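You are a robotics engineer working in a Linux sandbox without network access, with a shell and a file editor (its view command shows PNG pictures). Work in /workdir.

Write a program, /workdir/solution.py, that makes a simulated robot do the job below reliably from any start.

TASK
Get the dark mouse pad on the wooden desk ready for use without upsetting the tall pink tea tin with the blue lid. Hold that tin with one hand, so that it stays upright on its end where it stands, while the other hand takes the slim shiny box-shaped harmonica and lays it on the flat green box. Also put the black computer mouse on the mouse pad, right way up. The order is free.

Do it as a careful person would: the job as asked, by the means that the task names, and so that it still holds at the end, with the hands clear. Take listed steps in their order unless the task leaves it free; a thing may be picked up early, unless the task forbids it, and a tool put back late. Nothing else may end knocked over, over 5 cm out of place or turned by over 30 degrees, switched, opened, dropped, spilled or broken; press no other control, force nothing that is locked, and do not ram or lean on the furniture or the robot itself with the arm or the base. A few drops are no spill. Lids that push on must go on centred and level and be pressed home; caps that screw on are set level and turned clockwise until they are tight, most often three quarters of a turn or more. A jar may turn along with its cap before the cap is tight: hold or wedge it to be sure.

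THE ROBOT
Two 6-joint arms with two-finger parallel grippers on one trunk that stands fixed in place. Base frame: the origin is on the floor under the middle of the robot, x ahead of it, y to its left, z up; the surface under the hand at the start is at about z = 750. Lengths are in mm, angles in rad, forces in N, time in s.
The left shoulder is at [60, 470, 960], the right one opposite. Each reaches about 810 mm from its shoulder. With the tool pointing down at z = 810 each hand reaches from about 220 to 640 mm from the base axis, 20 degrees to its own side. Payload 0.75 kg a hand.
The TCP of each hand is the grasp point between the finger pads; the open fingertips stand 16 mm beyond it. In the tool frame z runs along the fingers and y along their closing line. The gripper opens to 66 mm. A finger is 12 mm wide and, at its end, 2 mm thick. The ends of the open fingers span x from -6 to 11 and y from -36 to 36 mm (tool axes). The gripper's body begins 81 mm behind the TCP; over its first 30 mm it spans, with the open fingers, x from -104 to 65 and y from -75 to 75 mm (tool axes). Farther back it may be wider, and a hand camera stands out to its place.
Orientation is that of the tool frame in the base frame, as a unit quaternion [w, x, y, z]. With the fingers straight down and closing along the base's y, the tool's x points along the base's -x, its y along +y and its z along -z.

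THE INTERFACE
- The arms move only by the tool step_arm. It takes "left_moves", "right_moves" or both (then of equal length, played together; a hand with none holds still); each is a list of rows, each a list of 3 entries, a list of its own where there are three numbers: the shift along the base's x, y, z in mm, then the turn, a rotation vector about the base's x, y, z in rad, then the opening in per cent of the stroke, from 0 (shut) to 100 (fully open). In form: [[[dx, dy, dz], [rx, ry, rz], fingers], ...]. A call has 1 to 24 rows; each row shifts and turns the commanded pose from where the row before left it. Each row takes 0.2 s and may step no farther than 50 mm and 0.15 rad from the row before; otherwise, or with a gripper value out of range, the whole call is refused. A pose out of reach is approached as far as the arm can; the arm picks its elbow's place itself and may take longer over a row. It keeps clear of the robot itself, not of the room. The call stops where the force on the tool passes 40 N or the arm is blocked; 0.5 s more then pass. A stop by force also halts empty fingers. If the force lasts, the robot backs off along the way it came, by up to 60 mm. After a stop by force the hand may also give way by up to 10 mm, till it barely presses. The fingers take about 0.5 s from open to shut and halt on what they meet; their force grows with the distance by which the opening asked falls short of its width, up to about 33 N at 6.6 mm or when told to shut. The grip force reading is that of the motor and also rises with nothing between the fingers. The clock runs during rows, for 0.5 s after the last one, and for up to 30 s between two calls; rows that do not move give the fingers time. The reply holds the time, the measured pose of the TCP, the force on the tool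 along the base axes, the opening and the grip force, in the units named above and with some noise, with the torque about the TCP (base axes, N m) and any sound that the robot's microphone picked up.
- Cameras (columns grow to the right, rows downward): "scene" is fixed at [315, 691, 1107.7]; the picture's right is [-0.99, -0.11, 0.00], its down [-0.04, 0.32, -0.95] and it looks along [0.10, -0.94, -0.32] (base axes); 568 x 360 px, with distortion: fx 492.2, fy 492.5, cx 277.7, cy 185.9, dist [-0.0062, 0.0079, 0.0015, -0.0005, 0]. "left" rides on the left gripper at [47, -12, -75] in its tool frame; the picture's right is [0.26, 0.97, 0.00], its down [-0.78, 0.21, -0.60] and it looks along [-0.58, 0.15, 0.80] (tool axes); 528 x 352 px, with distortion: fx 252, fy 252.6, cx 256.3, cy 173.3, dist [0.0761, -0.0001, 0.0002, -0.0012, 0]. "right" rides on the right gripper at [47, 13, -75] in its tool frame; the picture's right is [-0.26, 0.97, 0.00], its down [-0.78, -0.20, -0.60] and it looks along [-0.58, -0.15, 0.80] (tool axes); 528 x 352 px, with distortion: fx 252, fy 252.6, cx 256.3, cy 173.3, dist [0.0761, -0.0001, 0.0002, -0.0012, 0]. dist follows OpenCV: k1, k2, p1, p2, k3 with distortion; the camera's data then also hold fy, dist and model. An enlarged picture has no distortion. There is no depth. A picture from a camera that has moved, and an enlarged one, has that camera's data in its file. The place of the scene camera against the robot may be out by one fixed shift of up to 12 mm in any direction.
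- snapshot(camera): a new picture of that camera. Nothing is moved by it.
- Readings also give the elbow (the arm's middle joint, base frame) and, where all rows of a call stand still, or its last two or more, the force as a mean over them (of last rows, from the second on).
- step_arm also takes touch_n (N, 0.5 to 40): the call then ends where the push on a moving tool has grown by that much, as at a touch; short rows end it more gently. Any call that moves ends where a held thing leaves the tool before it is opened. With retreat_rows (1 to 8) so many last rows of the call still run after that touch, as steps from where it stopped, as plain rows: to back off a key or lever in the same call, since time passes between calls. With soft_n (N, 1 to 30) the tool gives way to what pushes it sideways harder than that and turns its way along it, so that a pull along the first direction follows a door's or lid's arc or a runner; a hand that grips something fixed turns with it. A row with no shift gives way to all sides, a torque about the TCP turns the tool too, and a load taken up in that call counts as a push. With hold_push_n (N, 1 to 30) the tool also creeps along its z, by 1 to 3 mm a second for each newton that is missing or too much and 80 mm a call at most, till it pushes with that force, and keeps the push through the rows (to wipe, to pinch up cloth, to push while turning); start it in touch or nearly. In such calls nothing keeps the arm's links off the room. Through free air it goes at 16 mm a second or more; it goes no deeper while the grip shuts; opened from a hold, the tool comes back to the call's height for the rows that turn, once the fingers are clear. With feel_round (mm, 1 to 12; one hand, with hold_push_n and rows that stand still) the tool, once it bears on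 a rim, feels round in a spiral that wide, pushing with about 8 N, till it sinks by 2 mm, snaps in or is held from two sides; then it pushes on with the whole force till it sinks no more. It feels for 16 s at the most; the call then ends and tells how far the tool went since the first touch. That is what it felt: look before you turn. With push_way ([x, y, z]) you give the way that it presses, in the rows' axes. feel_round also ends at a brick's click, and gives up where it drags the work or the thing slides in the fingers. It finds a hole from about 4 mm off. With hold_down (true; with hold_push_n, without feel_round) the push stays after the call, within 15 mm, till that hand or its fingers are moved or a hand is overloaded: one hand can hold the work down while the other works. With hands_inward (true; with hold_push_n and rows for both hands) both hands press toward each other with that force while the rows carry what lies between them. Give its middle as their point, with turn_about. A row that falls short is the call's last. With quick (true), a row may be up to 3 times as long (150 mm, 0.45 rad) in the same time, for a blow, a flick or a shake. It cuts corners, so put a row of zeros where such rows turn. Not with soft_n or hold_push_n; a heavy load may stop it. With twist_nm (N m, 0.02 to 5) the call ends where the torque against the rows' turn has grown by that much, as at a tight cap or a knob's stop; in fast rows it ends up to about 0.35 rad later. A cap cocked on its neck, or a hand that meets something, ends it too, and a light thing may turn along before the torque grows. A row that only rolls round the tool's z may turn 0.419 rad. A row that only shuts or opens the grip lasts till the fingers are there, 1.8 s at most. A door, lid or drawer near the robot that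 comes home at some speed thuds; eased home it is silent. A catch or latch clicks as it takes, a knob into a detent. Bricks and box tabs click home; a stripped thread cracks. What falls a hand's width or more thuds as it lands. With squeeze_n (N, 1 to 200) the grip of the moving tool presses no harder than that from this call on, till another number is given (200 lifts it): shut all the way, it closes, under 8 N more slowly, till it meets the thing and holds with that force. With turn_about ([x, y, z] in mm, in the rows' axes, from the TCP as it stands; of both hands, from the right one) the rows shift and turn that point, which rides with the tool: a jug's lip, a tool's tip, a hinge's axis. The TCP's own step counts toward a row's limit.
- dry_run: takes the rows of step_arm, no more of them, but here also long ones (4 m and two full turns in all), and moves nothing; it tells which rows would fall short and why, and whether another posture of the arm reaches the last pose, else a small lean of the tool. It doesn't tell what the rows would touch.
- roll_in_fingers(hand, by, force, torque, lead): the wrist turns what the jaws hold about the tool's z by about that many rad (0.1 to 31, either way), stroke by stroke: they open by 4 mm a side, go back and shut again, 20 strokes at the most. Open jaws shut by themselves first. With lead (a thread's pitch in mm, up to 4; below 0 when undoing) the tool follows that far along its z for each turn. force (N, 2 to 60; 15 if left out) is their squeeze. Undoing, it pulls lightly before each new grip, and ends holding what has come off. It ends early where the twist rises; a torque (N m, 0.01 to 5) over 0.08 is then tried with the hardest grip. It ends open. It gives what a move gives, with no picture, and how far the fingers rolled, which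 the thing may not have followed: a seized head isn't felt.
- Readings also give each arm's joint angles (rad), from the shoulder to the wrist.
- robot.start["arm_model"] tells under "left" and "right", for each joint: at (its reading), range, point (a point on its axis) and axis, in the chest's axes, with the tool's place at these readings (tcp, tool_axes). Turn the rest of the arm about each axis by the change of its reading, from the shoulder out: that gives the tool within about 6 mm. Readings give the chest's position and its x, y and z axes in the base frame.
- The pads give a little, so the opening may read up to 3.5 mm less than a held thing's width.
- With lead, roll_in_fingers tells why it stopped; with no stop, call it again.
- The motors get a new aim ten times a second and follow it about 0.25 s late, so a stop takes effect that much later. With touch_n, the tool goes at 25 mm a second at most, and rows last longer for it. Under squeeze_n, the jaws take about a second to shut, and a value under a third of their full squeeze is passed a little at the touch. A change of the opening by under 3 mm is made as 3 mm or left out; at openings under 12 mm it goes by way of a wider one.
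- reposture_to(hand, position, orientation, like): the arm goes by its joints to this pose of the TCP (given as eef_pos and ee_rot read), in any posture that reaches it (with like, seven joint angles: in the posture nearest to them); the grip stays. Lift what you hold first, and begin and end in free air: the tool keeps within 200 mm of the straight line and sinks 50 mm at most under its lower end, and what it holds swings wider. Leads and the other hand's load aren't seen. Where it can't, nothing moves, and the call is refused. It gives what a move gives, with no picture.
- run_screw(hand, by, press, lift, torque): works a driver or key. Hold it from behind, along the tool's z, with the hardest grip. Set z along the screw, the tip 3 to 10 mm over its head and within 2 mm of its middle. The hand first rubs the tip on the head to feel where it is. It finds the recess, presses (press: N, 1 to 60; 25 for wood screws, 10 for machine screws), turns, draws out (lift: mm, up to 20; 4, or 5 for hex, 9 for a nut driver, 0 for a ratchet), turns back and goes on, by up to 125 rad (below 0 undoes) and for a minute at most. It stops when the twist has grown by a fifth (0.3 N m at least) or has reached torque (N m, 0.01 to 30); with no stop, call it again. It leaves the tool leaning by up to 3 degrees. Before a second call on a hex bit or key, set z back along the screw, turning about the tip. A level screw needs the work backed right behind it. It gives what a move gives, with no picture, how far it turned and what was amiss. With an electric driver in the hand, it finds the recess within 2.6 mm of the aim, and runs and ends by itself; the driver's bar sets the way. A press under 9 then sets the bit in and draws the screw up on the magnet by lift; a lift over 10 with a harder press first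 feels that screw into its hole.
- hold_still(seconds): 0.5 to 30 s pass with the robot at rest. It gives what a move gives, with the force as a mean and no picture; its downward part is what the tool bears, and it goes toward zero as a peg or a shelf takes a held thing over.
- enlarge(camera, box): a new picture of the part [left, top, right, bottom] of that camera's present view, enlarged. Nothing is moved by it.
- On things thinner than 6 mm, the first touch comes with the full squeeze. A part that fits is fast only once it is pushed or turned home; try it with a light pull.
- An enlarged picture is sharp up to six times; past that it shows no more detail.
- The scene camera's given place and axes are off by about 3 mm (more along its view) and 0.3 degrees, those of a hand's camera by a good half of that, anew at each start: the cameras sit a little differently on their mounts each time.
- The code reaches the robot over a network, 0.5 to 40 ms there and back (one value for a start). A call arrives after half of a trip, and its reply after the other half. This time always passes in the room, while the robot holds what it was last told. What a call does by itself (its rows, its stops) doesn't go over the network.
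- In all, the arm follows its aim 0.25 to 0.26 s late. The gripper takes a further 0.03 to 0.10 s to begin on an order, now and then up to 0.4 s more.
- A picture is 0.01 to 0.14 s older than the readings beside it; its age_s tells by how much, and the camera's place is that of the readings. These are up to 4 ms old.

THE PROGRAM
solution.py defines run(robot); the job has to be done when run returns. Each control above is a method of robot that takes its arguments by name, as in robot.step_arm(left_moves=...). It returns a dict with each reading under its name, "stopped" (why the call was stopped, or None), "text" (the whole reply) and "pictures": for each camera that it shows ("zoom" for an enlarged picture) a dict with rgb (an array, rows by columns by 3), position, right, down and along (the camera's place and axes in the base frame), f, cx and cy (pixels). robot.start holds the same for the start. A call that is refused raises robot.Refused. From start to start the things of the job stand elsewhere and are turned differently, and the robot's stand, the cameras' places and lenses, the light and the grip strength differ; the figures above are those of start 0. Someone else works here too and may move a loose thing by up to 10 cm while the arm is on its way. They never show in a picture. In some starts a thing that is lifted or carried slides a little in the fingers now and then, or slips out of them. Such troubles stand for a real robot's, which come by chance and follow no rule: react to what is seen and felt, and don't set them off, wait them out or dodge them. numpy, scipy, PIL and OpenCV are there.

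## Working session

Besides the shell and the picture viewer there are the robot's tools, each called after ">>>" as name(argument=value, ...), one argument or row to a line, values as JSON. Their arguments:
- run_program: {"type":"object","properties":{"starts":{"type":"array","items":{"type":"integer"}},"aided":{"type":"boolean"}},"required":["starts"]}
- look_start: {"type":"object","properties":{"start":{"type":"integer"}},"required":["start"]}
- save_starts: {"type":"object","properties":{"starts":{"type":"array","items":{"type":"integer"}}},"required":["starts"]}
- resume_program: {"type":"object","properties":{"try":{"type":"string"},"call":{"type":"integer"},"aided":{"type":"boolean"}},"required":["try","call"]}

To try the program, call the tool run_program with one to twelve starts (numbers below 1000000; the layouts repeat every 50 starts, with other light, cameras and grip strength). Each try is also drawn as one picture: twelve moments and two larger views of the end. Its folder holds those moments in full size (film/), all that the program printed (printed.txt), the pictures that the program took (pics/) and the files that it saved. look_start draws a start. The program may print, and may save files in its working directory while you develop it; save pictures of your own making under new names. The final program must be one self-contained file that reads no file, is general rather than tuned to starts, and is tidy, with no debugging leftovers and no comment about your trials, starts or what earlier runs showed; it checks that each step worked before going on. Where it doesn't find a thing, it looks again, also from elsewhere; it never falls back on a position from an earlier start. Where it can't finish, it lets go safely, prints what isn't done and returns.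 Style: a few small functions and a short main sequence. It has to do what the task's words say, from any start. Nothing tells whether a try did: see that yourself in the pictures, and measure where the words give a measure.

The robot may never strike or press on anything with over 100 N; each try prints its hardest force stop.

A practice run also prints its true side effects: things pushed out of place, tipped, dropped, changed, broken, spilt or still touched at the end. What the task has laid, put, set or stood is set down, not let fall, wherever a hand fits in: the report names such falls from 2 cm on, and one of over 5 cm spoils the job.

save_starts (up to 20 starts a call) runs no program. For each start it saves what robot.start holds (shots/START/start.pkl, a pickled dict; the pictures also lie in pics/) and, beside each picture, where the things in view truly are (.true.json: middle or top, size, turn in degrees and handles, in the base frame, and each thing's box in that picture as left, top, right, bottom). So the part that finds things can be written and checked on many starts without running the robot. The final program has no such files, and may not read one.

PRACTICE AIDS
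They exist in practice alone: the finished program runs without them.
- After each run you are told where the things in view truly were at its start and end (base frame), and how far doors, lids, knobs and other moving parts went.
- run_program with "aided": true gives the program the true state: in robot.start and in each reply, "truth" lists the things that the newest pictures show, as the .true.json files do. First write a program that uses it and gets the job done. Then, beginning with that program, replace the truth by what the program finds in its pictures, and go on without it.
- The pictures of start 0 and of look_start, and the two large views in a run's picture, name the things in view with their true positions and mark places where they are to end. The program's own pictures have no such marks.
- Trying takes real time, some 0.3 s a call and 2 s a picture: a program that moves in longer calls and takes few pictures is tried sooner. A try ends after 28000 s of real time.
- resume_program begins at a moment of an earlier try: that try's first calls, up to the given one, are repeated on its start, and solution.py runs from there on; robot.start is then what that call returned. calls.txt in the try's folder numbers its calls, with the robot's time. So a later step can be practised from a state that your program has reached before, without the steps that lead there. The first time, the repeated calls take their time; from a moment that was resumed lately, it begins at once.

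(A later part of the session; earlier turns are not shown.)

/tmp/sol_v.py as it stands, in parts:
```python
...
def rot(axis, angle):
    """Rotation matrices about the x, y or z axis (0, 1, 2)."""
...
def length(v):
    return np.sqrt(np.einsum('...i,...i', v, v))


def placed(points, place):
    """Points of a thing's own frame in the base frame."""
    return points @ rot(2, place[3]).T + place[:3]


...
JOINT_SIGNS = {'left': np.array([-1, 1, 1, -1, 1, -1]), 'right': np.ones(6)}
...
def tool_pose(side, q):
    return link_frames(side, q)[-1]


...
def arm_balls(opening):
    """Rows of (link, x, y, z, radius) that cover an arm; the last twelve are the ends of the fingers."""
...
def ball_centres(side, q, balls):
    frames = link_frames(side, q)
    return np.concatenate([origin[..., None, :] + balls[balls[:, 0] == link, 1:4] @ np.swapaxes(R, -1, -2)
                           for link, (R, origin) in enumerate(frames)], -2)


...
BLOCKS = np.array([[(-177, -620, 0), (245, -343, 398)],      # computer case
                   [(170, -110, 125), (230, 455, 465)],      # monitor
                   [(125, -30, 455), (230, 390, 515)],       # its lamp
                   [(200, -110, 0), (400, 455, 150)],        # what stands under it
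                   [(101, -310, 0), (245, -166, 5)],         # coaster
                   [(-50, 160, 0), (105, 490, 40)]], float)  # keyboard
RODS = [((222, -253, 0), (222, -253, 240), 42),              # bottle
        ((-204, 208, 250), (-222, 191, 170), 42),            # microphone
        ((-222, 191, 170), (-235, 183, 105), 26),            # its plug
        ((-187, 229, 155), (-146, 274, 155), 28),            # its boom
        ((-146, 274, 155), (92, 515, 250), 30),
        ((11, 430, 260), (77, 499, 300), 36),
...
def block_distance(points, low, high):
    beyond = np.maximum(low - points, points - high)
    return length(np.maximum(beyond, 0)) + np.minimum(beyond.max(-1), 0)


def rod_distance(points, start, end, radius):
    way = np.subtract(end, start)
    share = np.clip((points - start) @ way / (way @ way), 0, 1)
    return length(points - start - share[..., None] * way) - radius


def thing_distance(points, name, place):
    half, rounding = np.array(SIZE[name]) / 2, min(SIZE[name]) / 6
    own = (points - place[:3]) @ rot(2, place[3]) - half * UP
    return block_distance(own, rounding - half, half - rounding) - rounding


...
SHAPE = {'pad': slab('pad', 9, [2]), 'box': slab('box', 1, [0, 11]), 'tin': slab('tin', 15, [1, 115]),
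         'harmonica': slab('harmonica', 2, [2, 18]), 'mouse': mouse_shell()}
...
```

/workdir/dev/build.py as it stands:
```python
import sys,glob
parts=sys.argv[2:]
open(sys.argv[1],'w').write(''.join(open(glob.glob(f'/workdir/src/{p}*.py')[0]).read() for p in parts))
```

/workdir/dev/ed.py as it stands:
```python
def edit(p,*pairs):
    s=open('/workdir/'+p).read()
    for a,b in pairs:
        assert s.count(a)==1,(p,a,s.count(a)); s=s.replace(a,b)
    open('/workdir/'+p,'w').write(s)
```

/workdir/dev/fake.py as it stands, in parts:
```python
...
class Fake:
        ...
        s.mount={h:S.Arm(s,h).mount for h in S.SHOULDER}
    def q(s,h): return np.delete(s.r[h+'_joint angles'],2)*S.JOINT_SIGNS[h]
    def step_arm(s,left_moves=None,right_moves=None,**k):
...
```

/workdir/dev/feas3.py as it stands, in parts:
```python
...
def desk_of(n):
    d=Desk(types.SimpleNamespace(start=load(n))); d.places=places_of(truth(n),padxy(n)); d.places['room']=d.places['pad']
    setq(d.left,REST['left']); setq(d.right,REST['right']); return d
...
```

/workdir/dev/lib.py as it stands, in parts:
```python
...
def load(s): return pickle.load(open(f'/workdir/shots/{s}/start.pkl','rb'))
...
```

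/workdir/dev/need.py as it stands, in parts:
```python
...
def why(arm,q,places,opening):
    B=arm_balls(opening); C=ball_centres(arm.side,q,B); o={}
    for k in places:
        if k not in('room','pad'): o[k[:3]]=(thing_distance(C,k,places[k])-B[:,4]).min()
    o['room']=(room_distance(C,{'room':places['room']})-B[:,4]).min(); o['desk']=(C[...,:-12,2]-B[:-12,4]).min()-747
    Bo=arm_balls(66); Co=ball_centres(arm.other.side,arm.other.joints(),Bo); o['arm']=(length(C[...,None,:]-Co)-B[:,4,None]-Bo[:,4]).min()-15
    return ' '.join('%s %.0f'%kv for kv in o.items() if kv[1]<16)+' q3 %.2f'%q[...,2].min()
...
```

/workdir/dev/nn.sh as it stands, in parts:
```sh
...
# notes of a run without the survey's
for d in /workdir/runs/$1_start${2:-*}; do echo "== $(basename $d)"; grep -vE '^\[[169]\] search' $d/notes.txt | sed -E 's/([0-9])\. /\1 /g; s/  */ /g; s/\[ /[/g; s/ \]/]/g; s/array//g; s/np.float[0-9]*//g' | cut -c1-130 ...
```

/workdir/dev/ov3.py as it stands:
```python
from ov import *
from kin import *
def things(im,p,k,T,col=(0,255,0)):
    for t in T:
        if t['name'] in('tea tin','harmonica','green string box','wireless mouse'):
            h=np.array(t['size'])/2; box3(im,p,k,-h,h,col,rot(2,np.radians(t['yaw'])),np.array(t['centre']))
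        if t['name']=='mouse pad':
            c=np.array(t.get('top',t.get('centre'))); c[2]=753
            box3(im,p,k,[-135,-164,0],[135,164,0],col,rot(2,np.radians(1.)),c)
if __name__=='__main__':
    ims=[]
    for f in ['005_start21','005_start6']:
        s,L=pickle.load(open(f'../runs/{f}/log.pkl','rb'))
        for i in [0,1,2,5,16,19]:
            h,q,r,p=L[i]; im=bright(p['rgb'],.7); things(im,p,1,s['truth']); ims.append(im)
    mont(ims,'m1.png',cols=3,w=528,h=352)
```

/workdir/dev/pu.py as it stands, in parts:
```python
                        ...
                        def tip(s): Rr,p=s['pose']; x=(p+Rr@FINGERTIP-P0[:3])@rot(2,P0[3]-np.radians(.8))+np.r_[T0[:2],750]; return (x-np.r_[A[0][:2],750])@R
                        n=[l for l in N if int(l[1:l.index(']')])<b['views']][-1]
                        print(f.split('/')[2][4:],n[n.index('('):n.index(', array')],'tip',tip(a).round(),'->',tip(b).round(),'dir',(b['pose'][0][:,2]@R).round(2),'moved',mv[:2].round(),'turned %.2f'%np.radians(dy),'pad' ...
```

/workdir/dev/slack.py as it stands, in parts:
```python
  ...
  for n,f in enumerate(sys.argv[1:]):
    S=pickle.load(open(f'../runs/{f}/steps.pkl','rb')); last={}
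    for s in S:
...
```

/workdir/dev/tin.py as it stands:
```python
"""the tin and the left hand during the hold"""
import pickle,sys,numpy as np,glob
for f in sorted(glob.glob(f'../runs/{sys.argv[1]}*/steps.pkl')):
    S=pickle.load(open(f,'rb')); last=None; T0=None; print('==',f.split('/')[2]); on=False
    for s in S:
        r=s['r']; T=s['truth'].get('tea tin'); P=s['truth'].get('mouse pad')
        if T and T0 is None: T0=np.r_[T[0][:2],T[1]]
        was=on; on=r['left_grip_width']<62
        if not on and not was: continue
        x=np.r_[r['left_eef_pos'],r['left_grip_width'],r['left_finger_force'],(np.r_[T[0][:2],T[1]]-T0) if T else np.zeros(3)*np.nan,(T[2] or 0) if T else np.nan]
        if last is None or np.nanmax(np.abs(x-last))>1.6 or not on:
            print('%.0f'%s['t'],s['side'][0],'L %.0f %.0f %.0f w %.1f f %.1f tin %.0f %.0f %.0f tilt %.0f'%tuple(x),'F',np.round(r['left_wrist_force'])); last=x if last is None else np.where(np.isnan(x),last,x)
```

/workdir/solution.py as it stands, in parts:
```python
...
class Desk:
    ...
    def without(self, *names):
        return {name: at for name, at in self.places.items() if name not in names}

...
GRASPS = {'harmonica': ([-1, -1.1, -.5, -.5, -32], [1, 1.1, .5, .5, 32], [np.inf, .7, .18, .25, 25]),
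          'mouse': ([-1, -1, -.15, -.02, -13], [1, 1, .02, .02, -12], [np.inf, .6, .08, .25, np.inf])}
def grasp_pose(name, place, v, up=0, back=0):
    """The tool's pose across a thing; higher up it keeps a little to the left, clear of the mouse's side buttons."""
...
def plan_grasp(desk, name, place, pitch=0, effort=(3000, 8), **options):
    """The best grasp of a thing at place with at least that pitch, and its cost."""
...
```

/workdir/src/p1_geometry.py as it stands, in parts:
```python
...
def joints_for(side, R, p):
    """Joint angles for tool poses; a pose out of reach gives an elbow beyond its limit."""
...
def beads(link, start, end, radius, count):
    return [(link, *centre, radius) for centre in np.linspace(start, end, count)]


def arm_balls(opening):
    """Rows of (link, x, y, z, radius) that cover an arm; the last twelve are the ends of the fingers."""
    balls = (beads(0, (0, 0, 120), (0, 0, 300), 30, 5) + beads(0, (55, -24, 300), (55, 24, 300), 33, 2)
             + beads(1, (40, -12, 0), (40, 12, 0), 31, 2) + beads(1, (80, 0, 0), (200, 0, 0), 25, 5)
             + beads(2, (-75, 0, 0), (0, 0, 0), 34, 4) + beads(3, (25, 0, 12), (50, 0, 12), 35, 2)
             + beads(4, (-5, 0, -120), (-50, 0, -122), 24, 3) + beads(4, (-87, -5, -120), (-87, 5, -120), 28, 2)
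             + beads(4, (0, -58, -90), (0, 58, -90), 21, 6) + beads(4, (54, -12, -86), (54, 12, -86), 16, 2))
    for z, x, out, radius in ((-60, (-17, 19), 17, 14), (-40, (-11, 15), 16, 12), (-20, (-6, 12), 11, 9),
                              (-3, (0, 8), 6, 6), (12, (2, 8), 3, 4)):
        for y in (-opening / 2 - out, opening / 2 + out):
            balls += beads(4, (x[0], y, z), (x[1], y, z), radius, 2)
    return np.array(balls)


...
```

View /workdir/dev/m1.png

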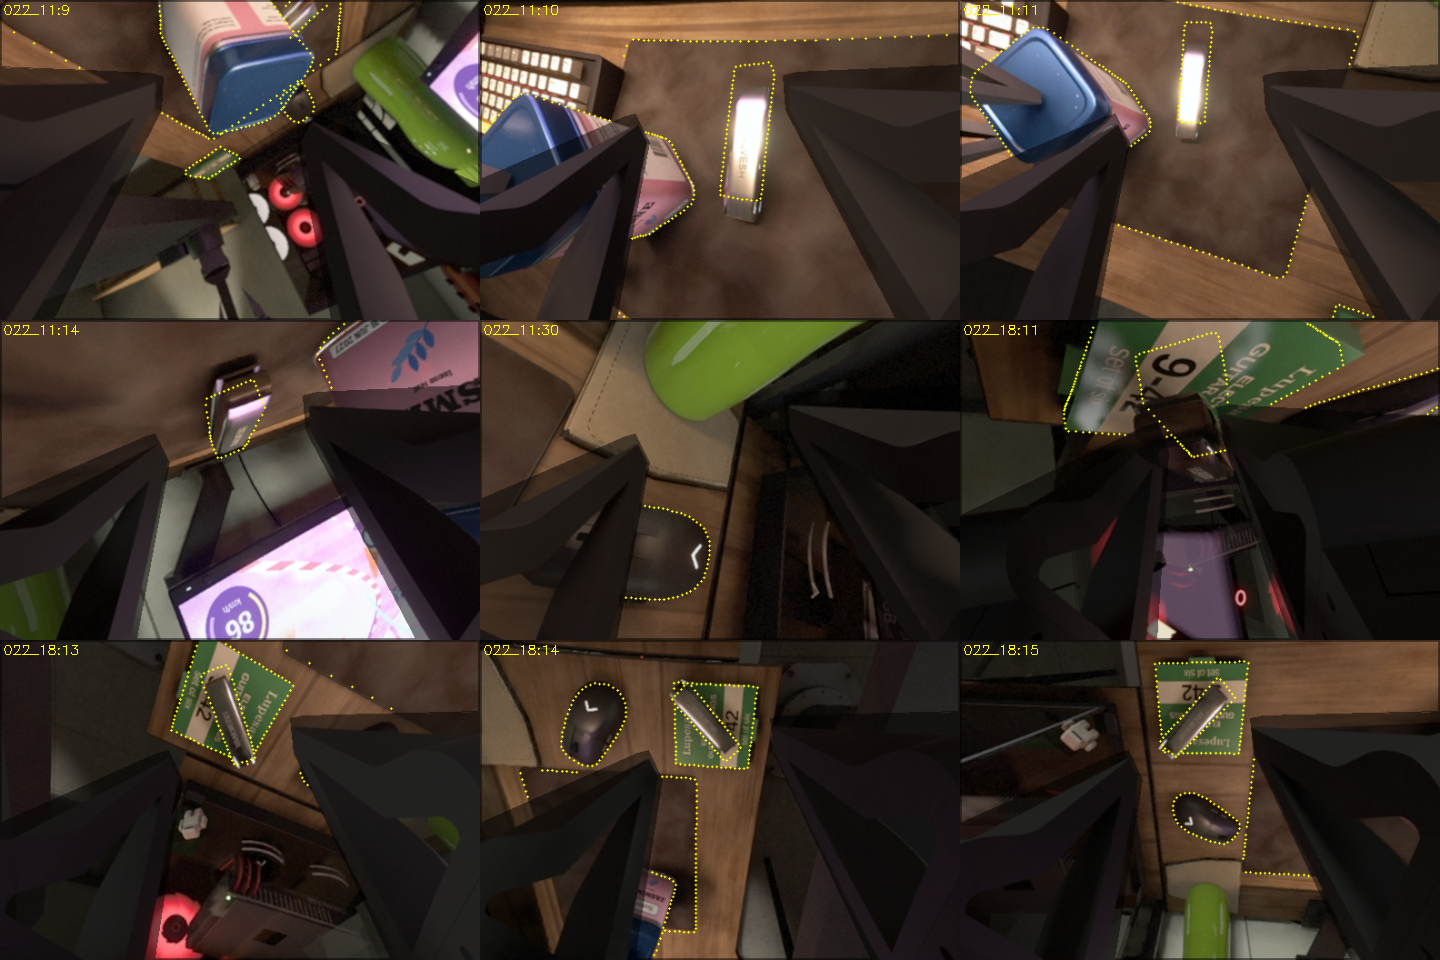

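```bash
cd /workdir/dev; sed -i 's/| cut -c1-130/| sed -E "s\/stopped in row ([0-9]+) \\\\((right|left) hand\\\\): (the force on the tool passed its limit)?\/row \\\\1 \/; s\/ \\\\(the readings are from\/\/; s\/; the commanded.*\/\/" | cut -c1-110/' nn.sh; cat nn.sh; bash nn.sh 022 20 | head -50;  bash nn.sh 022 27 | head -24; bash nn.sh 022 29 | head -24
```

```text
#!/bin/bash
# notes of a run without the survey's
for d in /workdir/runs/$1_start${2:-*}; do echo "== $(basename $d)"; grep -vE '^\[[169]\] search' $d/notes.txt | sed -E 's/([0-9])\. /\1 /g; s/  */ /g; s/\[ /[/g; s/ \]/]/g; s/array//g; s/np.float[0-9]*//g' | sed -E "s/stopped in row ([0-9]+) \\((right|left) hand\\): (the force on the tool passed its limit)?/row \\1 /; s/ \\(the readings are from//; s/; the commanded.*//" | cut -c1-110; done
== 022_start20
[9] tin grip [2.35 0.58 0.29 -0.81] 0.65
[10] close tin [-1.47 -0.67 0 -0.01] 0.84
[10] pressed 5.36 [-0.15 0.01 -1.49] [-9.1 4.4 10.5] 54.6
[10] squeezed 48.4 10.3
[10] held [0.94 0.42 0.02] [1.2 3.7 13.1] 48.4 5.9
[10] grasp harmonica 0.00 [0.46 -0.41 -0.47 -0.31 -3.91] 9.95
[10] shove (38, -54, ([0.63, 0.96, -1.31, 10.92])) 5.28
[11] close harmonica [1.84 0.97 0 0.08] 0.48
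[11] STOP right 193.60 row 11 the arm was blocked (hand on something outside)
[12] close harmonica [13.29 11.45 0 0.11] 0.46
[14] search harmonica [605.32 43.81 753 1.67] 0.54 [0.0, 0.54, 0.51, 0.44]
[14] grasp harmonica 0.00 [0.67 -0.83 -0.31 -0.5 -21.49] 9.24
[14] shove (-38, -22, ([0.66, 0.8 , -1.43, 8])) 31.19
[15] close harmonica [-1.93 0.43 0 0] 0.44
[15] down [-1.92 -0.95 -0.35] [0.4 0.2 10.8]
[15] closed 30.8 31.2
[15] carry [0.34 0.27 -2.65 -143.42 -77.41 0 -0.65 -0.28] 29.37
[16] close box [2.99 -2.66 0 0.02] 0.87
[16] set [2.51 3.8 8.98 -0.01 0.02] [11.1 20.1 14] 26.9
[17] close box [-2.07 0.68 0 -0.01] 0.88
[18] close harmonica [-2.65 -4.21 0 0.05] 0.52
[18] tin after [560.88 189.18 866.59] [-0.4 -0.8 12.7] 46.4 5.3
[18] grasp mouse 0.20 [-0.02 0.48 0.02 -0.02 -12.72] 1087.72
[18] shove (-42, -70, ([-0.02, 0.87, 3.93, 19.49])) 5.14
[19] close mouse [0.72 1.13 0 -0] 0.62
[20] close mouse [-6.93 -6.25 0 0.04] 0.72
[20] grasp mouse 0.20 [-0.77 0.43 0.02 -0.02 -12.54] 1034.27
[20] shove (-42, -70, ([-0.02, 0.81, 3.88, 18.67])) 4.00
[21] close mouse [-1.02 2.62 0 -0.01] 0.55
[22] close mouse [-4.35 -5.3 0 0.02] 0.67
[22] grasp mouse 0.21 [-0.35 0.39 0.02 -0.02 -12.99] 952.77
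[22] shove (-42, -70, ([-0.11, 0.74, -1.12, 19.16])) 3.77
[23] close mouse [1.51 0.11 0 0.05] 0.72
[24] close mouse [7.14 -9.46 0 -0.25] 0.48
[26] search mouse [581.68 -183.05 750 5.18] 0.73 [0.0, 0.73, 0.59, 0.36, 0.43, 0.28, 0.25, 0.32, 0.26]
[26] grasp mouse 0.20 [0.82 -0.23 0.02 0.02 -12.97] 157.37
[26] shove (-42, -22, ([-0.22, 0.5 , -0.61, 8.09])) 1.88
[27] close mouse [2.44 0.77 0 0.08] 0.63
[28] close mouse [-1.93 -6.98 0 -0.06] 0.59
[28] grasp mouse 0.20 [-0.09 -0.52 -0 -0.01 -12.96] 0.77
[29] close mouse [2.13 1 0 0.11] 0.45
[29] down [1.03 -0.66 -0.77] [-21.2 -16.5 10.7]
[29] closed 60.8 31.2
[29] carry [-0.45 -0.56 1.19 -2.51 -1.09 0 0.12 -0.2] 0.40
[29] set [0.68 2.18 4.69 0.01 0] [3 4.5 8.8] 60.1
[30] close pad [2.88 -0.93 0 0.01] 0.84
[31] close mouse [-1.48 -2.31 0 -0.09] 0.59
== 022_start27
[9] tin grip [2.8 0.54 0.25 0.85] 8.54
[10] close tin [4.75 -1.98 0 -0.01] 0.82
[10] pressed 4.93 [-1.27 1 -2.62] [-7.5 7.4 11.7] 54.2
[10] squeezed 51.1 10.6
[10] held [0.34 0.36 -2.32] [2.8 2 14.4] 51.5 6.0
[10] grasp harmonica 0.00 [-0.22 0.72 -0.47 0.49 6.47] 41.85
[10] shove (0, -22, ([0.74, 0.77, 0.33, 10.85])) 49.55
[11] close harmonica [-1.05 -0.39 0 -0.07] 0.37
[11] STOP right 175.20 row 8  at 40 N [0.9 -2.2 3.3] [0.81 1.04 0.97 0.06 0.3 -2.55]
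[11] down [-3.01 2.26 15.27] [4.6 1.4 12.7]
[11] STOP right 188.50 row 4  at 40 N [1.8 0.8 1.8] [0.8 0.97 0.98 0.03 0.37 -2.52]
[12] close harmonica [-1.35 -0.96 0 0.05] 0.40
[12] grasp harmonica 0.00 [-0.85 0.66 -0.48 0.46 9.23] 39.88
[12] shove (0, -22, ([0.73, 0.76, 0.28, 8.64])) 48.21
[13] close harmonica [-2.33 2.17 0 -0.05] 0.32
[13] STOP right 240.70 row 11  at 44 N (the readings are fro [-13 -14.7 3.7] [0.8 1.06 0.93 0.15 0.34 -2.62]
[13] down [-11.36 3.02 8.53] [-4 -10.4 12.3]
[13] STOP right 256.40 row 3  at 40 N [7.2 8.2 0.1] [0.78 0.99 0.92 0.1 0.48 -2.52]
[14] close harmonica [2.14 -1.62 0 0.04] 0.39
[14] grasp harmonica 0.00 [-1 0.61 -0.5 0.43 14.59] 40.61
[14] shove (0, -22, ([0.74, 0.77, 0.23, 9.11])) 48.91
[15] close harmonica [3.46 0.81 0 -0.04] 0.33
[15] STOP right 299.80 row 10  at 40 N (the readings are fro [-8.1 -9.7 2.7] [0.79 1.06 0.9 0.21 0.4 -2.65]
== 022_start29
[9] tin grip [0.22 0.7 -0.21 -0.55] 2.56
[10] close tin [1.29 -0.27 0 -0.06] 0.80
[10] pressed 10.02 [-0.52 -0.99 -2.88] [-8 10.4 10.4] 54.7
[10] squeezed 51.5 11.6
[10] held [-0.52 -2.2 -1.92] [-3.3 3 11] 51.5 6.9
[10] grasp harmonica 0.00 [0.18 -0.36 -0.5 -0.47 -22.12] 19.51
[10] shove (-38, -38, ([0.62, 0.77, -1.62, 10.99])) 28.79
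[11] close harmonica [-0.87 -0.88 0 0.01] 0.47
[11] STOP right 157.00 row 3  at 40 N [-1 -2 1.2] [0.82 1.08 0.64 0.01 0.76 2.2]
[11] STOP right 166.80 row 7  at 40 N [-4.1 -4.7 1.8] [0.81 1.09 0.64 0.02 0.75 2.18]
[11] STOP right 178.90 row 19  at 40 N (the readings are fro [-0.2 0.3 1.8] [0.81 1.09 0.64 0.02 0.72 2.19]
[11] down [12.79 -11.49 62.17] [4.6 4.6 14]
[12] close harmonica [3.44 0.06 0 -0.02] 0.50
[12] grasp harmonica 0.00 [-0.3 -0.45 -0.5 -0.49 -14.08] 21.65
[12] shove (-38, -22, ([0.65, 0.68, -2.99, 8.54])) 31.47
[13] close harmonica [-2.61 14.47 0 0.03] 0.39
[14] close harmonica [0.32 4.87 0 0.01] 0.59
[14] grasp harmonica 0.00 [0.32 -0.42 -0.5 -0.5 -25.58] 31.40
[14] shove (-38, -22, ([0.7 , 0.74, -3 , 8])) 33.43
[15] close harmonica [-1.62 -2.37 0 0.01] 0.42
[15] STOP right 268.50 row 17  at 40 N (the readings are fro [-5.2 -4.8 2] [0.8 1.03 0.76 0.06 0.69 2.14]
[15] STOP right 273.90 row 12  at 40 N (the readings are fro [-1.1 -3.1 2.4] [0.8 1.04 0.73 0.06 0.7 2.15]
[15] STOP right 281.30 row 22  at 40 N (the readings are fro [-13.2 -12.8 0.8] [0.79 1.07 0.68 0.06 0.71 2.15]
```

```bash
cd /workdir/dev; export OMP_NUM_THREADS=1 OPENBLAS_NUM_THREADS=1; cat > stops.py <<'E'
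"""model clearances at the stops of a run"""
import pickle,sys,numpy as np
sys.path.insert(0,'/workdir'); from solution import *
for f in sys.argv[1:]:
    f=f.replace('_','_start'); S=pickle.load(open(f'../runs/{f}/steps.pkl','rb')); st,P,le,re_=pickle.load(open(f'../runs/{f}/state.pkl','rb')); E={'left':le,'right':re_}; k=0
    for s in S:
        r=s['r']
        if r['stopped'] and 'held' not in r['stopped']:
            k+=1
            if k>4: break
            Q={h:np.delete(r[h+'_joint angles'],2)*JOINT_SIGNS[h]+E[h][:6] for h in E}; h=s['side']; o='left' if h=='right' else 'right'; P=st[s['views']-1][0]
            B=arm_balls(r[h+'_grip_width']); C=ball_centres(h,Q[h],B); Bo=arm_balls(r[o+'_grip_width']); Co=ball_centres(o,Q[o],Bo); own=(C-P['room'][:3])@rot(2,P['room'][3])
            D={n:thing_distance(C,n,at) for n,at in P.items() if n not in('room','pad')}
            D.update({'block%d'%i:block_distance(own,*b) for i,b in enumerate(BLOCKS)}); D.update({'rod%d'%i:rod_distance(own,*b) for i,b in enumerate(RODS)}); D['desk']=C[:,2]-753; D['arm']=(length(C[:,None]-Co)-Bo[:,4]).min(1)
            print(f,'%.0f'%s['t'],h,'F',r[h+'_wrist_force'],'other F',r[o+'_wrist_force'],*['%s %.0f(l%d %s)'%(n,(d-B[:,4]).min(),B[(d-B[:,4]).argmin(),0],B[(d-B[:,4]).argmin(),1:4].astype(int)) for n,d in D.items() if (d-B[:,4]).min()<18])
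E
python stops.py 022_27 022_29 022_20 022_11; python tin.py 022_start29 | head -20; ls ../runs/022_start29/film
```

```text
022_start27 175 right F [0.9, -2.2, 3.3] other F [-3.4, 3.0, 0.9] tin -11(l4 [ -87   -5 -120]) harmonica 9(l4 [ 2 29 12]) block0 5(l1 [ 40 -12   0])
022_start27 188 right F [1.8, 0.8, 1.8] other F [-3.4, 2.1, 1.1] tin -7(l4 [ -87   -5 -120]) block0 7(l1 [ 40 -12   0]) arm 15(l4 [  0 -58 -90])
022_start27 241 right F [-13.0, -14.7, 3.7] other F [-2.8, 3.7, 3.5] tin -12(l4 [ -87   -5 -120]) harmonica 5(l4 [ 2 29 12]) block0 3(l1 [ 40 -12   0])
022_start27 256 right F [7.2, 8.2, 0.1] other F [-3.0, 2.6, 1.1] tin -4(l4 [ -87   -5 -120]) block0 1(l1 [ 40 -12   0])
022_start29 157 right F [-1.0, -2.0, 1.2] other F [-2.5, 3.7, 2.9] tin 12(l4 [  0 -58 -90]) block0 13(l1 [ 40 -12   0])
022_start29 167 right F [-4.1, -4.7, 1.8] other F [-0.6, -1.7, 2.7] tin 13(l4 [  0 -58 -90]) block0 11(l1 [ 40 -12   0])
022_start29 179 right F [-0.2, 0.3, 1.8] other F [-0.9, -1.3, 2.3] tin 16(l4 [  0 -58 -90]) block0 10(l1 [ 40 -12   0])
022_start29 268 right F [-5.2, -4.8, 2.0] other F [-0.3, -0.4, 1.9] tin 16(l4 [  0 -58 -90]) block0 11(l1 [ 40 -12   0])
022_start20 194 right F [-2.1, -1.9, 1.2] other F [-10.8, 3.8, 0.4] harmonica -4(l4 [ 0 -6 -3]) desk 3(l4 [ -87   -5 -120])
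022_start11 366 right F [-6.2, -3.8, 2.9] other F [-0.9, 0.0, -0.2] mouse -18(l4 [  0 -58 -90]) block0 3(l1 [80  0  0]) desk 15(l4 [  0 -58 -90])
022_start11 442 right F [-3.8, -3.3, 2.4] other F [-0.1, 1.0, -0.1] mouse -13(l4 [  0 -58 -90]) block0 1(l1 [ 40 -12   0])
022_start11 584 right F [-7.0, -4.5, 1.6] other F [-0.5, 0.0, -0.4] mouse -2(l4 [-11  16 -40]) block0 4(l1 [80  0  0])
== 022_start29
98 l L 362 50 875 w 54.0 f 0.1 tin 0 0 0 tilt 0 F [-8. 11.  3.]
99 l L 366 46 881 w 54.0 f 0.0 tin 0 0 0 tilt 0 F [-3.  4. -4.]
101 l L 371 48 872 w 54.0 f 0.1 tin 0 0 0 tilt 0 F [-2.  3.  5.]
102 l L 372 49 869 w 54.0 f 0.1 tin 0 0 0 tilt 0 F [-3.  5.  5.]
103 l L 375 47 868 w 54.1 f 0.0 tin 0 0 0 tilt 0 F [-1. -1.  6.]
105 l L 376 48 859 w 54.7 f 1.9 tin 1 0 0 tilt 0 F [-8. 10. 10.]
111 l L 376 47 859 w 51.5 f 11.6 tin 2 -1 0 tilt 0 F [-4.  3. 11.]
112 l L 376 47 859 w 51.5 f 6.9 tin 2 -1 0 tilt 0 F [-3.  3. 11.]
153 r L 380 49 860 w 51.0 f 5.7 tin 6 0 1 tilt 2 F [ 1. -1. 10.]
156 r L 383 49 862 w 51.4 f 6.5 tin 11 -4 7 tilt 6 F [ 4. -1. 12.]
157 r L 383 49 864 w 49.1 f 1.8 tin 11 -5 8 tilt 6 F [-2.  4.  3.]
160 l L 382 47 861 w 46.0 f 2.4 tin 10 -1 1 tilt 1 F [-7.  8. 15.]
167 r L 383 46 860 w 46.1 f 3.4 tin 12 -2 2 tilt 1 F [-1. -2.  3.]
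179 r L 386 45 860 w 46.7 f 5.1 tin 15 -3 4 tilt 1 F [-1. -1.  2.]
187 r L 386 44 859 w 46.5 f 4.6 tin 17 -4 4 tilt 0 F [-5.  8. 16.]
226 r L 388 43 858 w 46.5 f 4.9 tin 18 -5 4 tilt 0 F [-2.  1. 14.]
268 r L 389 43 859 w 46.5 f 4.8 tin 20 -5 5 tilt 1 F [-0. -0.  2.]
274 r L 392 43 859 w 46.5 f 4.8 tin 23 -5 6 tilt 2 F [-1. -0.  2.]
276 l L 391 41 858 w 46.4 f 4.3 tin 23 -6 6 tilt 0 F [-6.  7. 16.]
00_0s.png
01_24s.png
02_49s.png
03_71s.png
04_91s.png
05_139s.png
06_165s.png
07_233s.png
08_289s.png
09_360s.png
10_468s.png
11_527s.png
```

View /workdir/runs/022_start29/film.png

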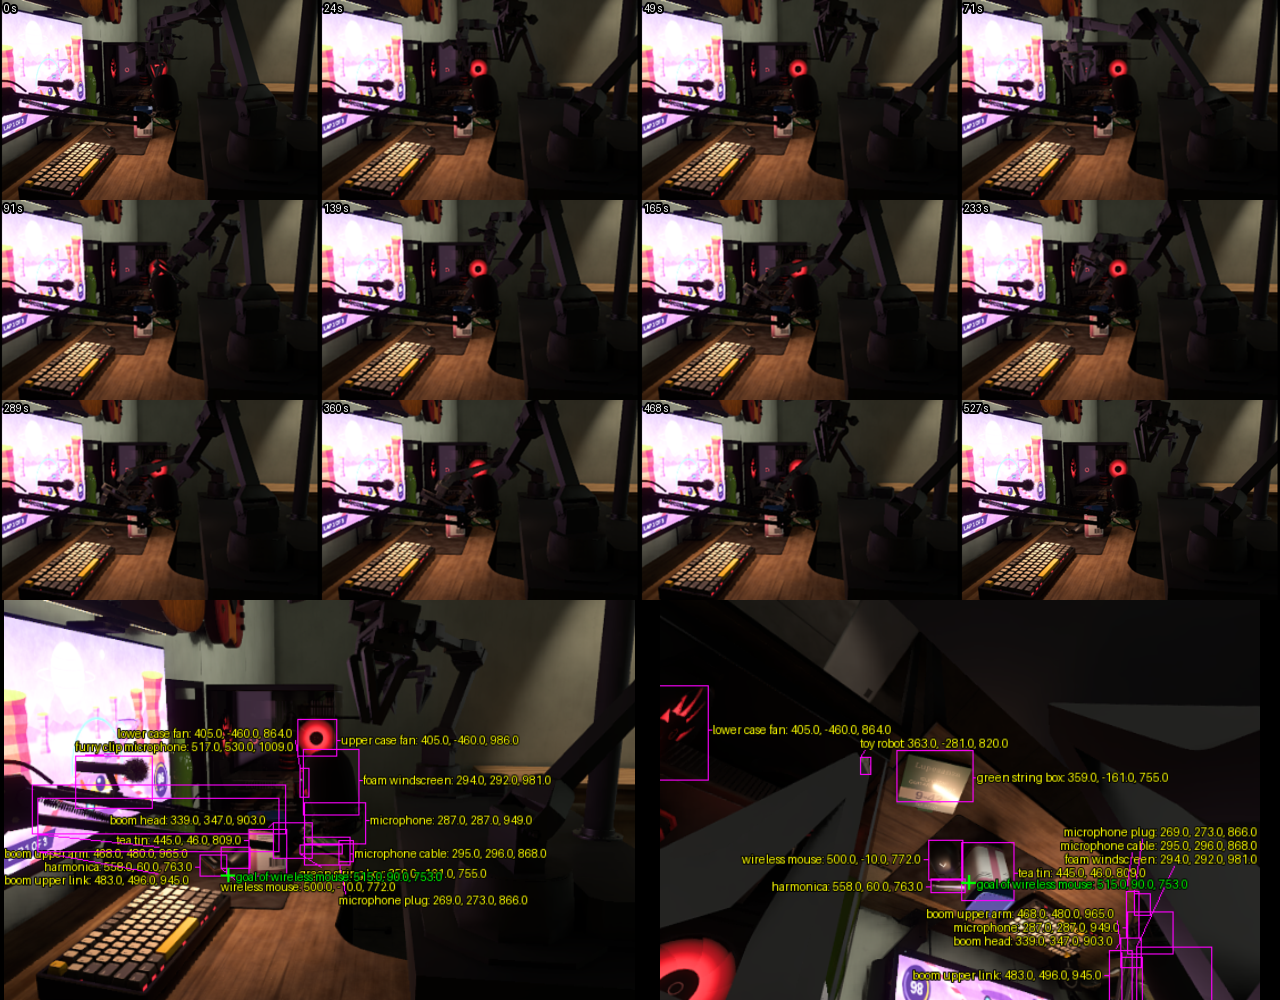

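```bash
cd /workdir/dev; export OMP_NUM_THREADS=1 OPENBLAS_NUM_THREADS=1; cat > /tmp/a.py <<'E'
import pickle,sys,numpy as np
sys.path.insert(0,'/workdir'); from solution import *
f='022_start29'
S=pickle.load(open(f'/workdir/runs/{f}/steps.pkl','rb')); st,P,le,re_=pickle.load(open(f'/workdir/runs/{f}/state.pkl','rb')); E={'left':le,'right':re_}
P0=st[9][0]; T0=[s['truth'] for s in S if 'tea tin' in s['truth']][0]['tea tin']; print(P0['tin'],T0,st[10][0]['tin'],P0['pad'])
for s in S:
    r=s['r']
    if 140<s['t']<182 and 'tea tin' in s['truth']:
        T=s['truth']['tea tin']; at=P0['tin']+np.r_[np.array(T[0][:2])-T0[0][:2],0,np.radians(T[1]-T0[1])]
        Q={h:np.delete(r[h+'_joint angles'],2)*JOINT_SIGNS[h]+E[h][:6] for h in E}; B=arm_balls(r['right_grip_width']); C=ball_centres('right',Q['right'],B); d=thing_distance(C,'tin',at)-B[:,4]
        R,p=tool_pose('right',Q['right']); top=placed(SHAPE['tin'][SHAPE['tin'][:,2]>100],at); own=(top-p)@R; k=np.argsort(length(own-(0,-58,-90)))[0]
        Bo=arm_balls(50); Co=ball_centres('left',Q['left'],Bo); D=length(C[:,None]-Co)-Bo[:,4]-B[:,4,None]
        print('%.0f'%s['t'],s['side'][0],p.round(),'tin',at[:2].round(),T[2],'d %.0f'%d.min(),'lid corner in tool',own[k].round(),'arms %.0f'%D.min(),r['right_wrist_force'])
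E
python /tmp/a.py; cat hand.py | head -30
```

```text
[404.8   51.67 753.     0.18] ([404.0, 51.0, 809.0], 99.0, 0) [406.08  51.4  753.     0.13] [505.15  92.13 750.     0.02]
147 r [526.  46. 848.] tin [408.  52.] 0 d 3 lid corner in tool [  3. -71. -62.] arms 28 [-14.6, -20.1, 8.4]
148 r [527.  48. 849.] tin [408.  52.] 0 d 2 lid corner in tool [  4. -71. -64.] arms 28 [-1.1, -6.9, -6.3]
150 r [525.  48. 849.] tin [408.  51.] 0 d 3 lid corner in tool [  2. -71. -63.] arms 28 [5.2, -1.9, -9.0]
151 r [518.  55. 859.] tin [408.  51.] 0 d 2 lid corner in tool [ -8. -70. -55.] arms 19 [11.0, 8.6, -5.8]
153 r [531.  52. 842.] tin [411.  52.] 2 d 4 lid corner in tool [  5. -69. -71.] arms 29 [-20.8, -12.9, 18.0]
156 r [545.  50. 844.] tin [416.  48.] 6 d 7 lid corner in tool [  7. -73. -73.] arms 36 [-14.3, 0.2, 29.4]
157 r [546.  49. 844.] tin [416.  47.] 6 d 8 lid corner in tool [  7. -74. -73.] arms 37 [-1.0, -2.0, 1.2]
160 l [546.  49. 844.] tin [415.  51.] 1 d 9 lid corner in tool [  9. -74. -72.] arms 37 [-1.0, -1.2, 1.4]
165 r [547.  50. 845.] tin [416.  50.] 1 d 7 lid corner in tool [  9. -72. -73.] arms 36 [14.5, 19.9, 17.8]
167 r [549.  49. 843.] tin [417.  50.] 1 d 8 lid corner in tool [ 10. -73. -73.] arms 37 [-4.1, -4.7, 1.8]
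169 l [550.  49. 844.] tin [417.  49.] 0 d 8 lid corner in tool [  9. -73. -73.] arms 37 [-1.5, -2.9, 1.2]
179 r [555.  49. 845.] tin [420.  49.] 1 d 8 lid corner in tool [ 10. -74. -73.] arms 37 [-0.2, 0.3, 1.8]
181 l [555.  49. 845.] tin [420.  49.] 0 d 8 lid corner in tool [ 10. -74. -74.] arms 38 [0.5, -0.8, 0.6]
from ov3 import *
Z=pickle.load(open('../runs/007_start6/zooms.pkl','rb'))
ims=[]
for k,(r,a,b) in enumerate(Z[:2]):
    R,X=pose(r,'right')
    # resample in the tool's plane (y-z for k=0, x-z for k=1), 3.2 px/mm
    s=3.2; U,V=np.meshgrid(np.arange(-130,130,1/s),np.arange(-230,40,1/s))
    P=X+U[...,None]*R[:,1-k]+V[...,None]*R[:,2]
    uv=proj(a,P.reshape(-1,3))[0].reshape(U.shape+(2,)).astype(np.float32)
    im=cv2.remap(bright(a['rgb'],.45),uv,None,cv2.INTER_CUBIC)
    for u in range(-120,121,20):
        for v in range(-220,40,20): cv2.circle(im,(int((u+130)*s),int((v+230)*s)),1,(0,255,0),-1)
        cv2.putText(im,str(u),(int((u+130)*s)-10,12),0,.4,(0,255,255))
    for v in range(-220,40,20): cv2.putText(im,str(v),(0,int((v+230)*s)+4),0,.4,(0,255,255))
    ims.append(im)
cv2.imwrite('m1.png',np.hstack(ims))
# reference orthophoto
Z=pickle.load(open('../runs/007_start21/zooms.pkl','rb'))
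U,V=np.meshgrid(np.arange(-420,300,.5),np.arange(-240,230,.5)); P=np.stack([V+505,U+91,0*U+751.5],-1).reshape(-1,3)
acc=np.zeros(U.shape+(3,));w=np.zeros(U.shape)
H=Z[0]['rgb'].shape; wy,wx=np.mgrid[:H[0],:H[1]]; W=np.minimum(np.minimum(wx,H[1]-1-wx),np.minimum(wy,H[0]-1-wy)).astype(np.float32)
for p in Z:
    uv=proj(p,P)[0].reshape(U.shape+(2,)).astype(np.float32); ww=cv2.remap(W,uv,None,1)
    acc+=cv2.remap(p['rgb'],uv,None,1)*ww[...,None]; w+=ww
O=acc/np.maximum(w,1e-3)[...,None]; np.save('ortho_raw.npy',O.astype(np.float32)); cv2.imwrite('m2.png',grid(bright(O,.7),1,100))
```

```bash
cd /workdir; cat > /tmp/e2.py <<'E'
import sys; sys.path.insert(0,'/workdir/dev')
from ed import edit
edit('src/p1_geometry.py',
("beads(4, (54, -12, -86), (54, 12, -86), 16, 2))","beads(4, (54, -12, -86), (54, 12, -86), 16, 2)\n             + beads(4, (2, -56, -69), (2, 56, -69), 18, 2))"))
E
python /tmp/e2.py; python dev/build.py solution.py p1 p2 p3 p4 p5 x0; cd dev; export OMP_NUM_THREADS=1 OPENBLAS_NUM_THREADS=1; cat > wide.py <<'E'
from need import *
def one(n):
    d=desk_of(n); out=[]; name='harmonica'; at=d.places[name]; keep=GRASPS[name]
    for roll,skew in ((.5,.5),(.5,.9),(.7,.5),(.7,.9),(.9,.9)):
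        GRASPS[name]=([-1,-1.2,-roll,-skew,-40],[1,1.2,roll,skew,40],[np.inf,.7,.3,.5,25])
        v,c=plan_grasp(d,name,at,effort=(6000,14))
        q=np.stack([joints_for('right',*grasp_pose(name,at,v,*a)) for a in ((0,0),(30,0),(25,45))])
        out.append('%2d %.1f %.1f cost %.0f %s %s'%(n,roll,skew,c,v,why(d.right,q,d.without(name),54)))
        if c<3.5: break
    GRASPS[name]=keep
    return out if len(out)>1 else []
if __name__=='__main__':
    import multiprocessing as mp
    with mp.Pool(2) as pool:
        for o in pool.imap(one,list(map(int,sys.argv[1:])) or STARTS):
            for l in o: print(l,flush=True)
E
python wide.py
```

```text
 0 0.5 0.5 cost 5 [ 0.31  0.84  0.41 -0.5   5.85] room 12 q3 0.78
 0 0.5 0.9 cost 4 [ 0.63  0.88  0.28 -0.64  7.72] mou 12 room 15 q3 0.79
 0 0.7 0.5 cost 5 [ 0.04  0.84  0.41 -0.5   6.53] room 12 q3 0.78
 0 0.7 0.9 cost 4 [ 0.52  0.89  0.28 -0.65  6.8 ] mou 13 q3 0.79
 0 0.9 0.9 cost 4 [ 0.96  0.9   0.25 -0.68  5.39] mou 12 q3 0.79
20 0.5 0.5 cost 5 [ 0.68 -0.57 -0.5  -0.5   0.46] room 16 q3 0.78
20 0.5 0.9 cost 4 [ 0.59 -0.66 -0.41 -0.64  0.01] room 13 q3 0.80
20 0.7 0.5 cost 5 [ 0.71 -0.56 -0.51 -0.5   0.17]  q3 0.80
20 0.7 0.9 cost 4 [ 0.75 -0.68 -0.39 -0.66  1.97] room 12 q3 0.80
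20 0.9 0.9 cost 4 [ 0.84 -0.68 -0.4  -0.66  2.45] room 13 q3 0.79
27 0.5 0.5 cost 24 [  0.82  -0.62   0.5    0.49 -17.39] tin -0 room -0 q3 0.90
27 0.5 0.9 cost 18 [ 0.98 -0.89  0.24  0.65 21.41] tin 2 room 1 desk 5 q3 0.83
27 0.7 0.5 cost 26 [-0.72 -0.44  0.58  0.08 -2.41] tin -0 room -1 q3 0.64
27 0.7 0.9 cost 24 [-0.3  -0.25  0.69 -0.28  2.31] tin 0 room 0 q3 0.68
27 0.9 0.9 cost 24 [-0.1  -0.26  0.66 -0.26  2.  ] tin 0 room 0 q3 0.62
29 0.5 0.5 cost 15 [  0.42  -0.37  -0.5   -0.5  -20.23] tin 3 room 4 q3 0.64
29 0.5 0.9 cost 11 [ -0.99  -0.41  -0.5   -0.66 -35.46] tin 7 room 7 q3 0.63
29 0.7 0.5 cost 7 [ -0.27  -0.32  -0.63  -0.4  -26.49] tin 12 room 12 q3 0.77
29 0.7 0.9 cost 7 [ -0.03  -0.33  -0.63  -0.41 -25.38] tin 11 room 12 q3 0.78
29 0.9 0.9 cost 7 [ -0.18  -0.33  -0.63  -0.41 -25.54] tin 11 room 11 q3 0.79
```

```bash
cd /workdir/dev; export OMP_NUM_THREADS=1 OPENBLAS_NUM_THREADS=1; sed -i "s/n=\[l for l in N if int(l\[1:l.index('\]')\])<b\['views'\]\]\[-1\]/n=([l for l in N if int(l[1:l.index(']')])<b['views']] or ['(none, array'])[-1]/" pu.py; python pu.py 022 | sed -E 's/([0-9])\. /\1 /g; s/  */ /g; s/\.\]/]/g'; grep -hE 'close tin|squeezed|pressed' ../runs/022_start{1,7,34}/notes.txt | sed -E 's/  */ /g'; bash nn.sh 022 34 | sed -n '7,50p'
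```

```text
start1 (-42, -38 tip [-38 47 9] -> [-39 4 8] dir [ 0.07 0.41 -0.91] moved [ 11 -22] turned 0.45 pad [0 0]
start11 (-18, 90 tip [-19 -67 61] -> [-18 -72 44] dir [-0.25 -0.87 -0.43] moved [ 3 -5] turned 0.00 pad [0 0]
start11 (-42, 90 tip [-53 -43 33] -> [-46 -28 47] dir [-0.36 -0.8 -0.48] moved [2 8] turned -0.12 pad [0 0]
start11 (-42, 90 tip [-45 -50 58] -> [-45 -55 42] dir [-0.21 -0.87 -0.44] moved [ 2 -5] turned 0.03 pad [1 1]
start11 (-42, 90 tip [-53 -44 33] -> [-51 -28 44] dir [-0.29 -0.82 -0.49] moved [-0 6] turned -0.10 pad [0 0]
start11 (-42, 90 tip [-52 -44 40] -> [-53 -23 37] dir [-0.22 -0.84 -0.5 ] moved [-2 20] turned -0.05 pad [0 0]
start11 (-42, 90 tip [-51 -47 37] -> [-53 -25 34] dir [-0.24 -0.81 -0.54] moved [-2 14] turned -0.16 pad [0 0]
start11 (-42, 90 tip [-45 -47 25] -> [-16 46 27] dir [-0.21 -0.75 -0.63] moved [24 68] turned -1.29 pad [1 5]
start18 (-42, 70 tip [-39 -46 24] -> [-26 35 24] dir [ 0.13 -0.73 -0.67] moved [19 54] turned -0.80 pad [ 4 10]
start20 (38, -54 tip [36 29 16] -> [ -5 -28 21] dir [-0.13 -0.81 -0.57] moved [-11 -44] turned -0.59 pad [3 3]
start20 (-42, -70 tip [-47 56 28] -> [-41 47 42] dir [-0.01 0.74 -0.67] moved [ 4 -8] turned 0.02 pad [0 0]
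start20 (-42, -70 tip [-48 53 25] -> [-43 48 50] dir [ 0.01 0.71 -0.71] moved [ 3 -5] turned 0.02 pad [0 0]
start20 (-42, -70 tip [-44 45 18] -> [-28 -26 29] dir [ 0.05 0.69 -0.73] moved [ 19 -24] turned 0.47 pad [0 0]
start20 (-42, -22 tip [-40 46 9] -> [-40 19 8] dir [ 0.31 0.38 -0.87] moved [ 8 -13] turned 0.30 pad [0 0]
start34 (-42, -70 tip [-41 48 29] -> [-36 41 50] dir [-0.05 0.86 -0.5 ] moved [ 5 -4] turned 0.02 pad [0 0]
start34 (-42, -70 tip [-43 44 30] -> [-38 38 55] dir [-0.04 0.88 -0.48] moved [ 4 -5] turned 0.00 pad [0 0]
start34 (-42, -70 tip [-45 40 25] -> [-27 -29 26] dir [ 0.03 0.86 -0.51] moved [ 18 -25] turned 0.61 pad [0 0]
start34 (-42, -22 tip [-36 53 8] -> [-37 24 12] dir [ 0.46 0.5 -0.73] moved [ 3 -8] turned 0.17 pad [0 0]
start34 (-42, -22 tip [-41 45 6] -> [-43 19 10] dir [ 0.48 0.33 -0.81] moved [ 4 -7] turned 0.10 pad [0 0]
start7 (-42, 38 tip [-36 -57 14] -> [-35 -55 6] dir [ 0.24 -0.55 -0.8 ] moved [7 4] turned -0.03 pad [0 0]
start7 (-42, 38 tip [-40 -60 6] -> [-37 -10 7] dir [ 0.27 -0.54 -0.8 ] moved [16 11] turned -0.30 pad [0 0]
[10] close tin [ 0.46 -3.7 0. -0.03] 0.80
[10] pressed 3.92 [ 0.88 -0.54 1.1 ] [-7.9 5.9 11.6] 55.4
[10] squeezed 53.2 12.3
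[10] close tin [-1.04 -2.44 0. 0.01] 0.79
[10] pressed 2.68 [0.32 1. 2.61] [-11.7 7. 15.5] 54.9
[10] squeezed 54.2 10.6
[10] close tin [1.84 1.41 0. 0.02] 0.72
[10] pressed 4.86 [ 1.83 -1.39 0.75] [-15.6 8.9 9.9] 55.0
[10] squeezed 54.2 10.6
[10] grasp harmonica 0.13 [0.72 -0.75 0.03 0.06 -3.94] 1.26
[11] close harmonica [-3.48 -1.08 0 0.02] 0.34
[11] down [-2.71 -1.64 -4.76] [2.3 8.9 6.9]
[11] closed 27.3 33.0
[11] carry [-0.76 -0.41 -1.77 14.65 -12.26 2.01 0.24 -0.15] 2.34
[12] close box [0.44 -0.61 0 0] 0.88
[12] set [1.01 -0.72 4.22 -0.01 0.01] [-12.2 -19.5 12.2] 26.9
[13] close box [0.54 0.14 0 0.01] 0.86
[14] close harmonica [4.95 -4.24 0 -0.08] 0.42
[14] tin after [559.85 225.59 867.06] [-0.3 0.7 8.9] 53.4 4.4
[14] grasp mouse 0.26 [-0.51 0.28 0.02 -0.02 -12.71] 1137.02
[14] shove (-42, -70, ([-0.15, 1.07, 1.03, 21.63])) 12.42
[15] close mouse [-1.43 5.43 0 -0.16] 0.66
[16] close mouse [0.97 -5.75 0 0.1] 0.71
[16] grasp mouse 0.27 [0.77 0.17 0.02 -0.02 -12.76] 1087.09
[16] shove (-42, -70, ([-0.14, 1.1 , 1.06, 22.62])) 15.58
[17] close mouse [-4.31 1.65 0 -0.03] 0.77
[18] close mouse [1.83 -3.02 0 0.04] 0.71
[18] grasp mouse 0.26 [0.74 0.16 0.02 -0.01 -12.41] 1069.12
[18] shove (-42, -70, ([-0.22, 1.04, -0.7 , 22.8])) 11.61
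[19] close mouse [-5.08 2.43 0 -0] 0.67
[20] close mouse [13.56 -4.31 0 -0.2] 0.61
[22] search mouse [536.92 -130.25 750 5.14] 0.77 [0.0, 0.77, 0.59, 0.35, 0.31, 0.31, 0.27]
[22] grasp mouse 0.26 [0.86 -0.26 0.02 0.02 -12.34] 296.01
[22] shove (-42, -22, ([-0.33, 0.74, -0.68, 8.58])) 2.78
[23] close mouse [-2.06 1.18 0 0.02] 0.58
[24] close mouse [5.39 -1.66 0 -0.11] 0.65
[24] grasp mouse 0.27 [0.24 -0.58 0.02 0.02 -12.23] 20.77
[24] shove (-42, -22, ([-0.39, 0.62, -0.76, 8])) 2.61
[25] close mouse [-0.06 2.47 0 0.08] 0.55
[26] close mouse [4.77 -0.64 0 -0.18] 0.61
[26] grasp mouse 0.27 [0.79 -0.68 0 0.01 -12.84] 1.27
[27] close mouse [-2.61 -1.42 0 -0.07] 0.58
[27] down [0.19 -2.46 -3.29] [-11.6 -15.1 10.3]
[27] closed 61.6 32.8
[27] carry [-0.39 -0.61 1.21 5.35 -2.56 0 0.05 -0.01] 0.51
[27] set [-0.68 1.6 1.1 0.01 -0] [-11 -22.2 6.9] 60.8
[28] close pad [-0.19 2.14 0 -0] 0.85
[29] close mouse [1.93 -0.61 0 0.03] 0.49
```

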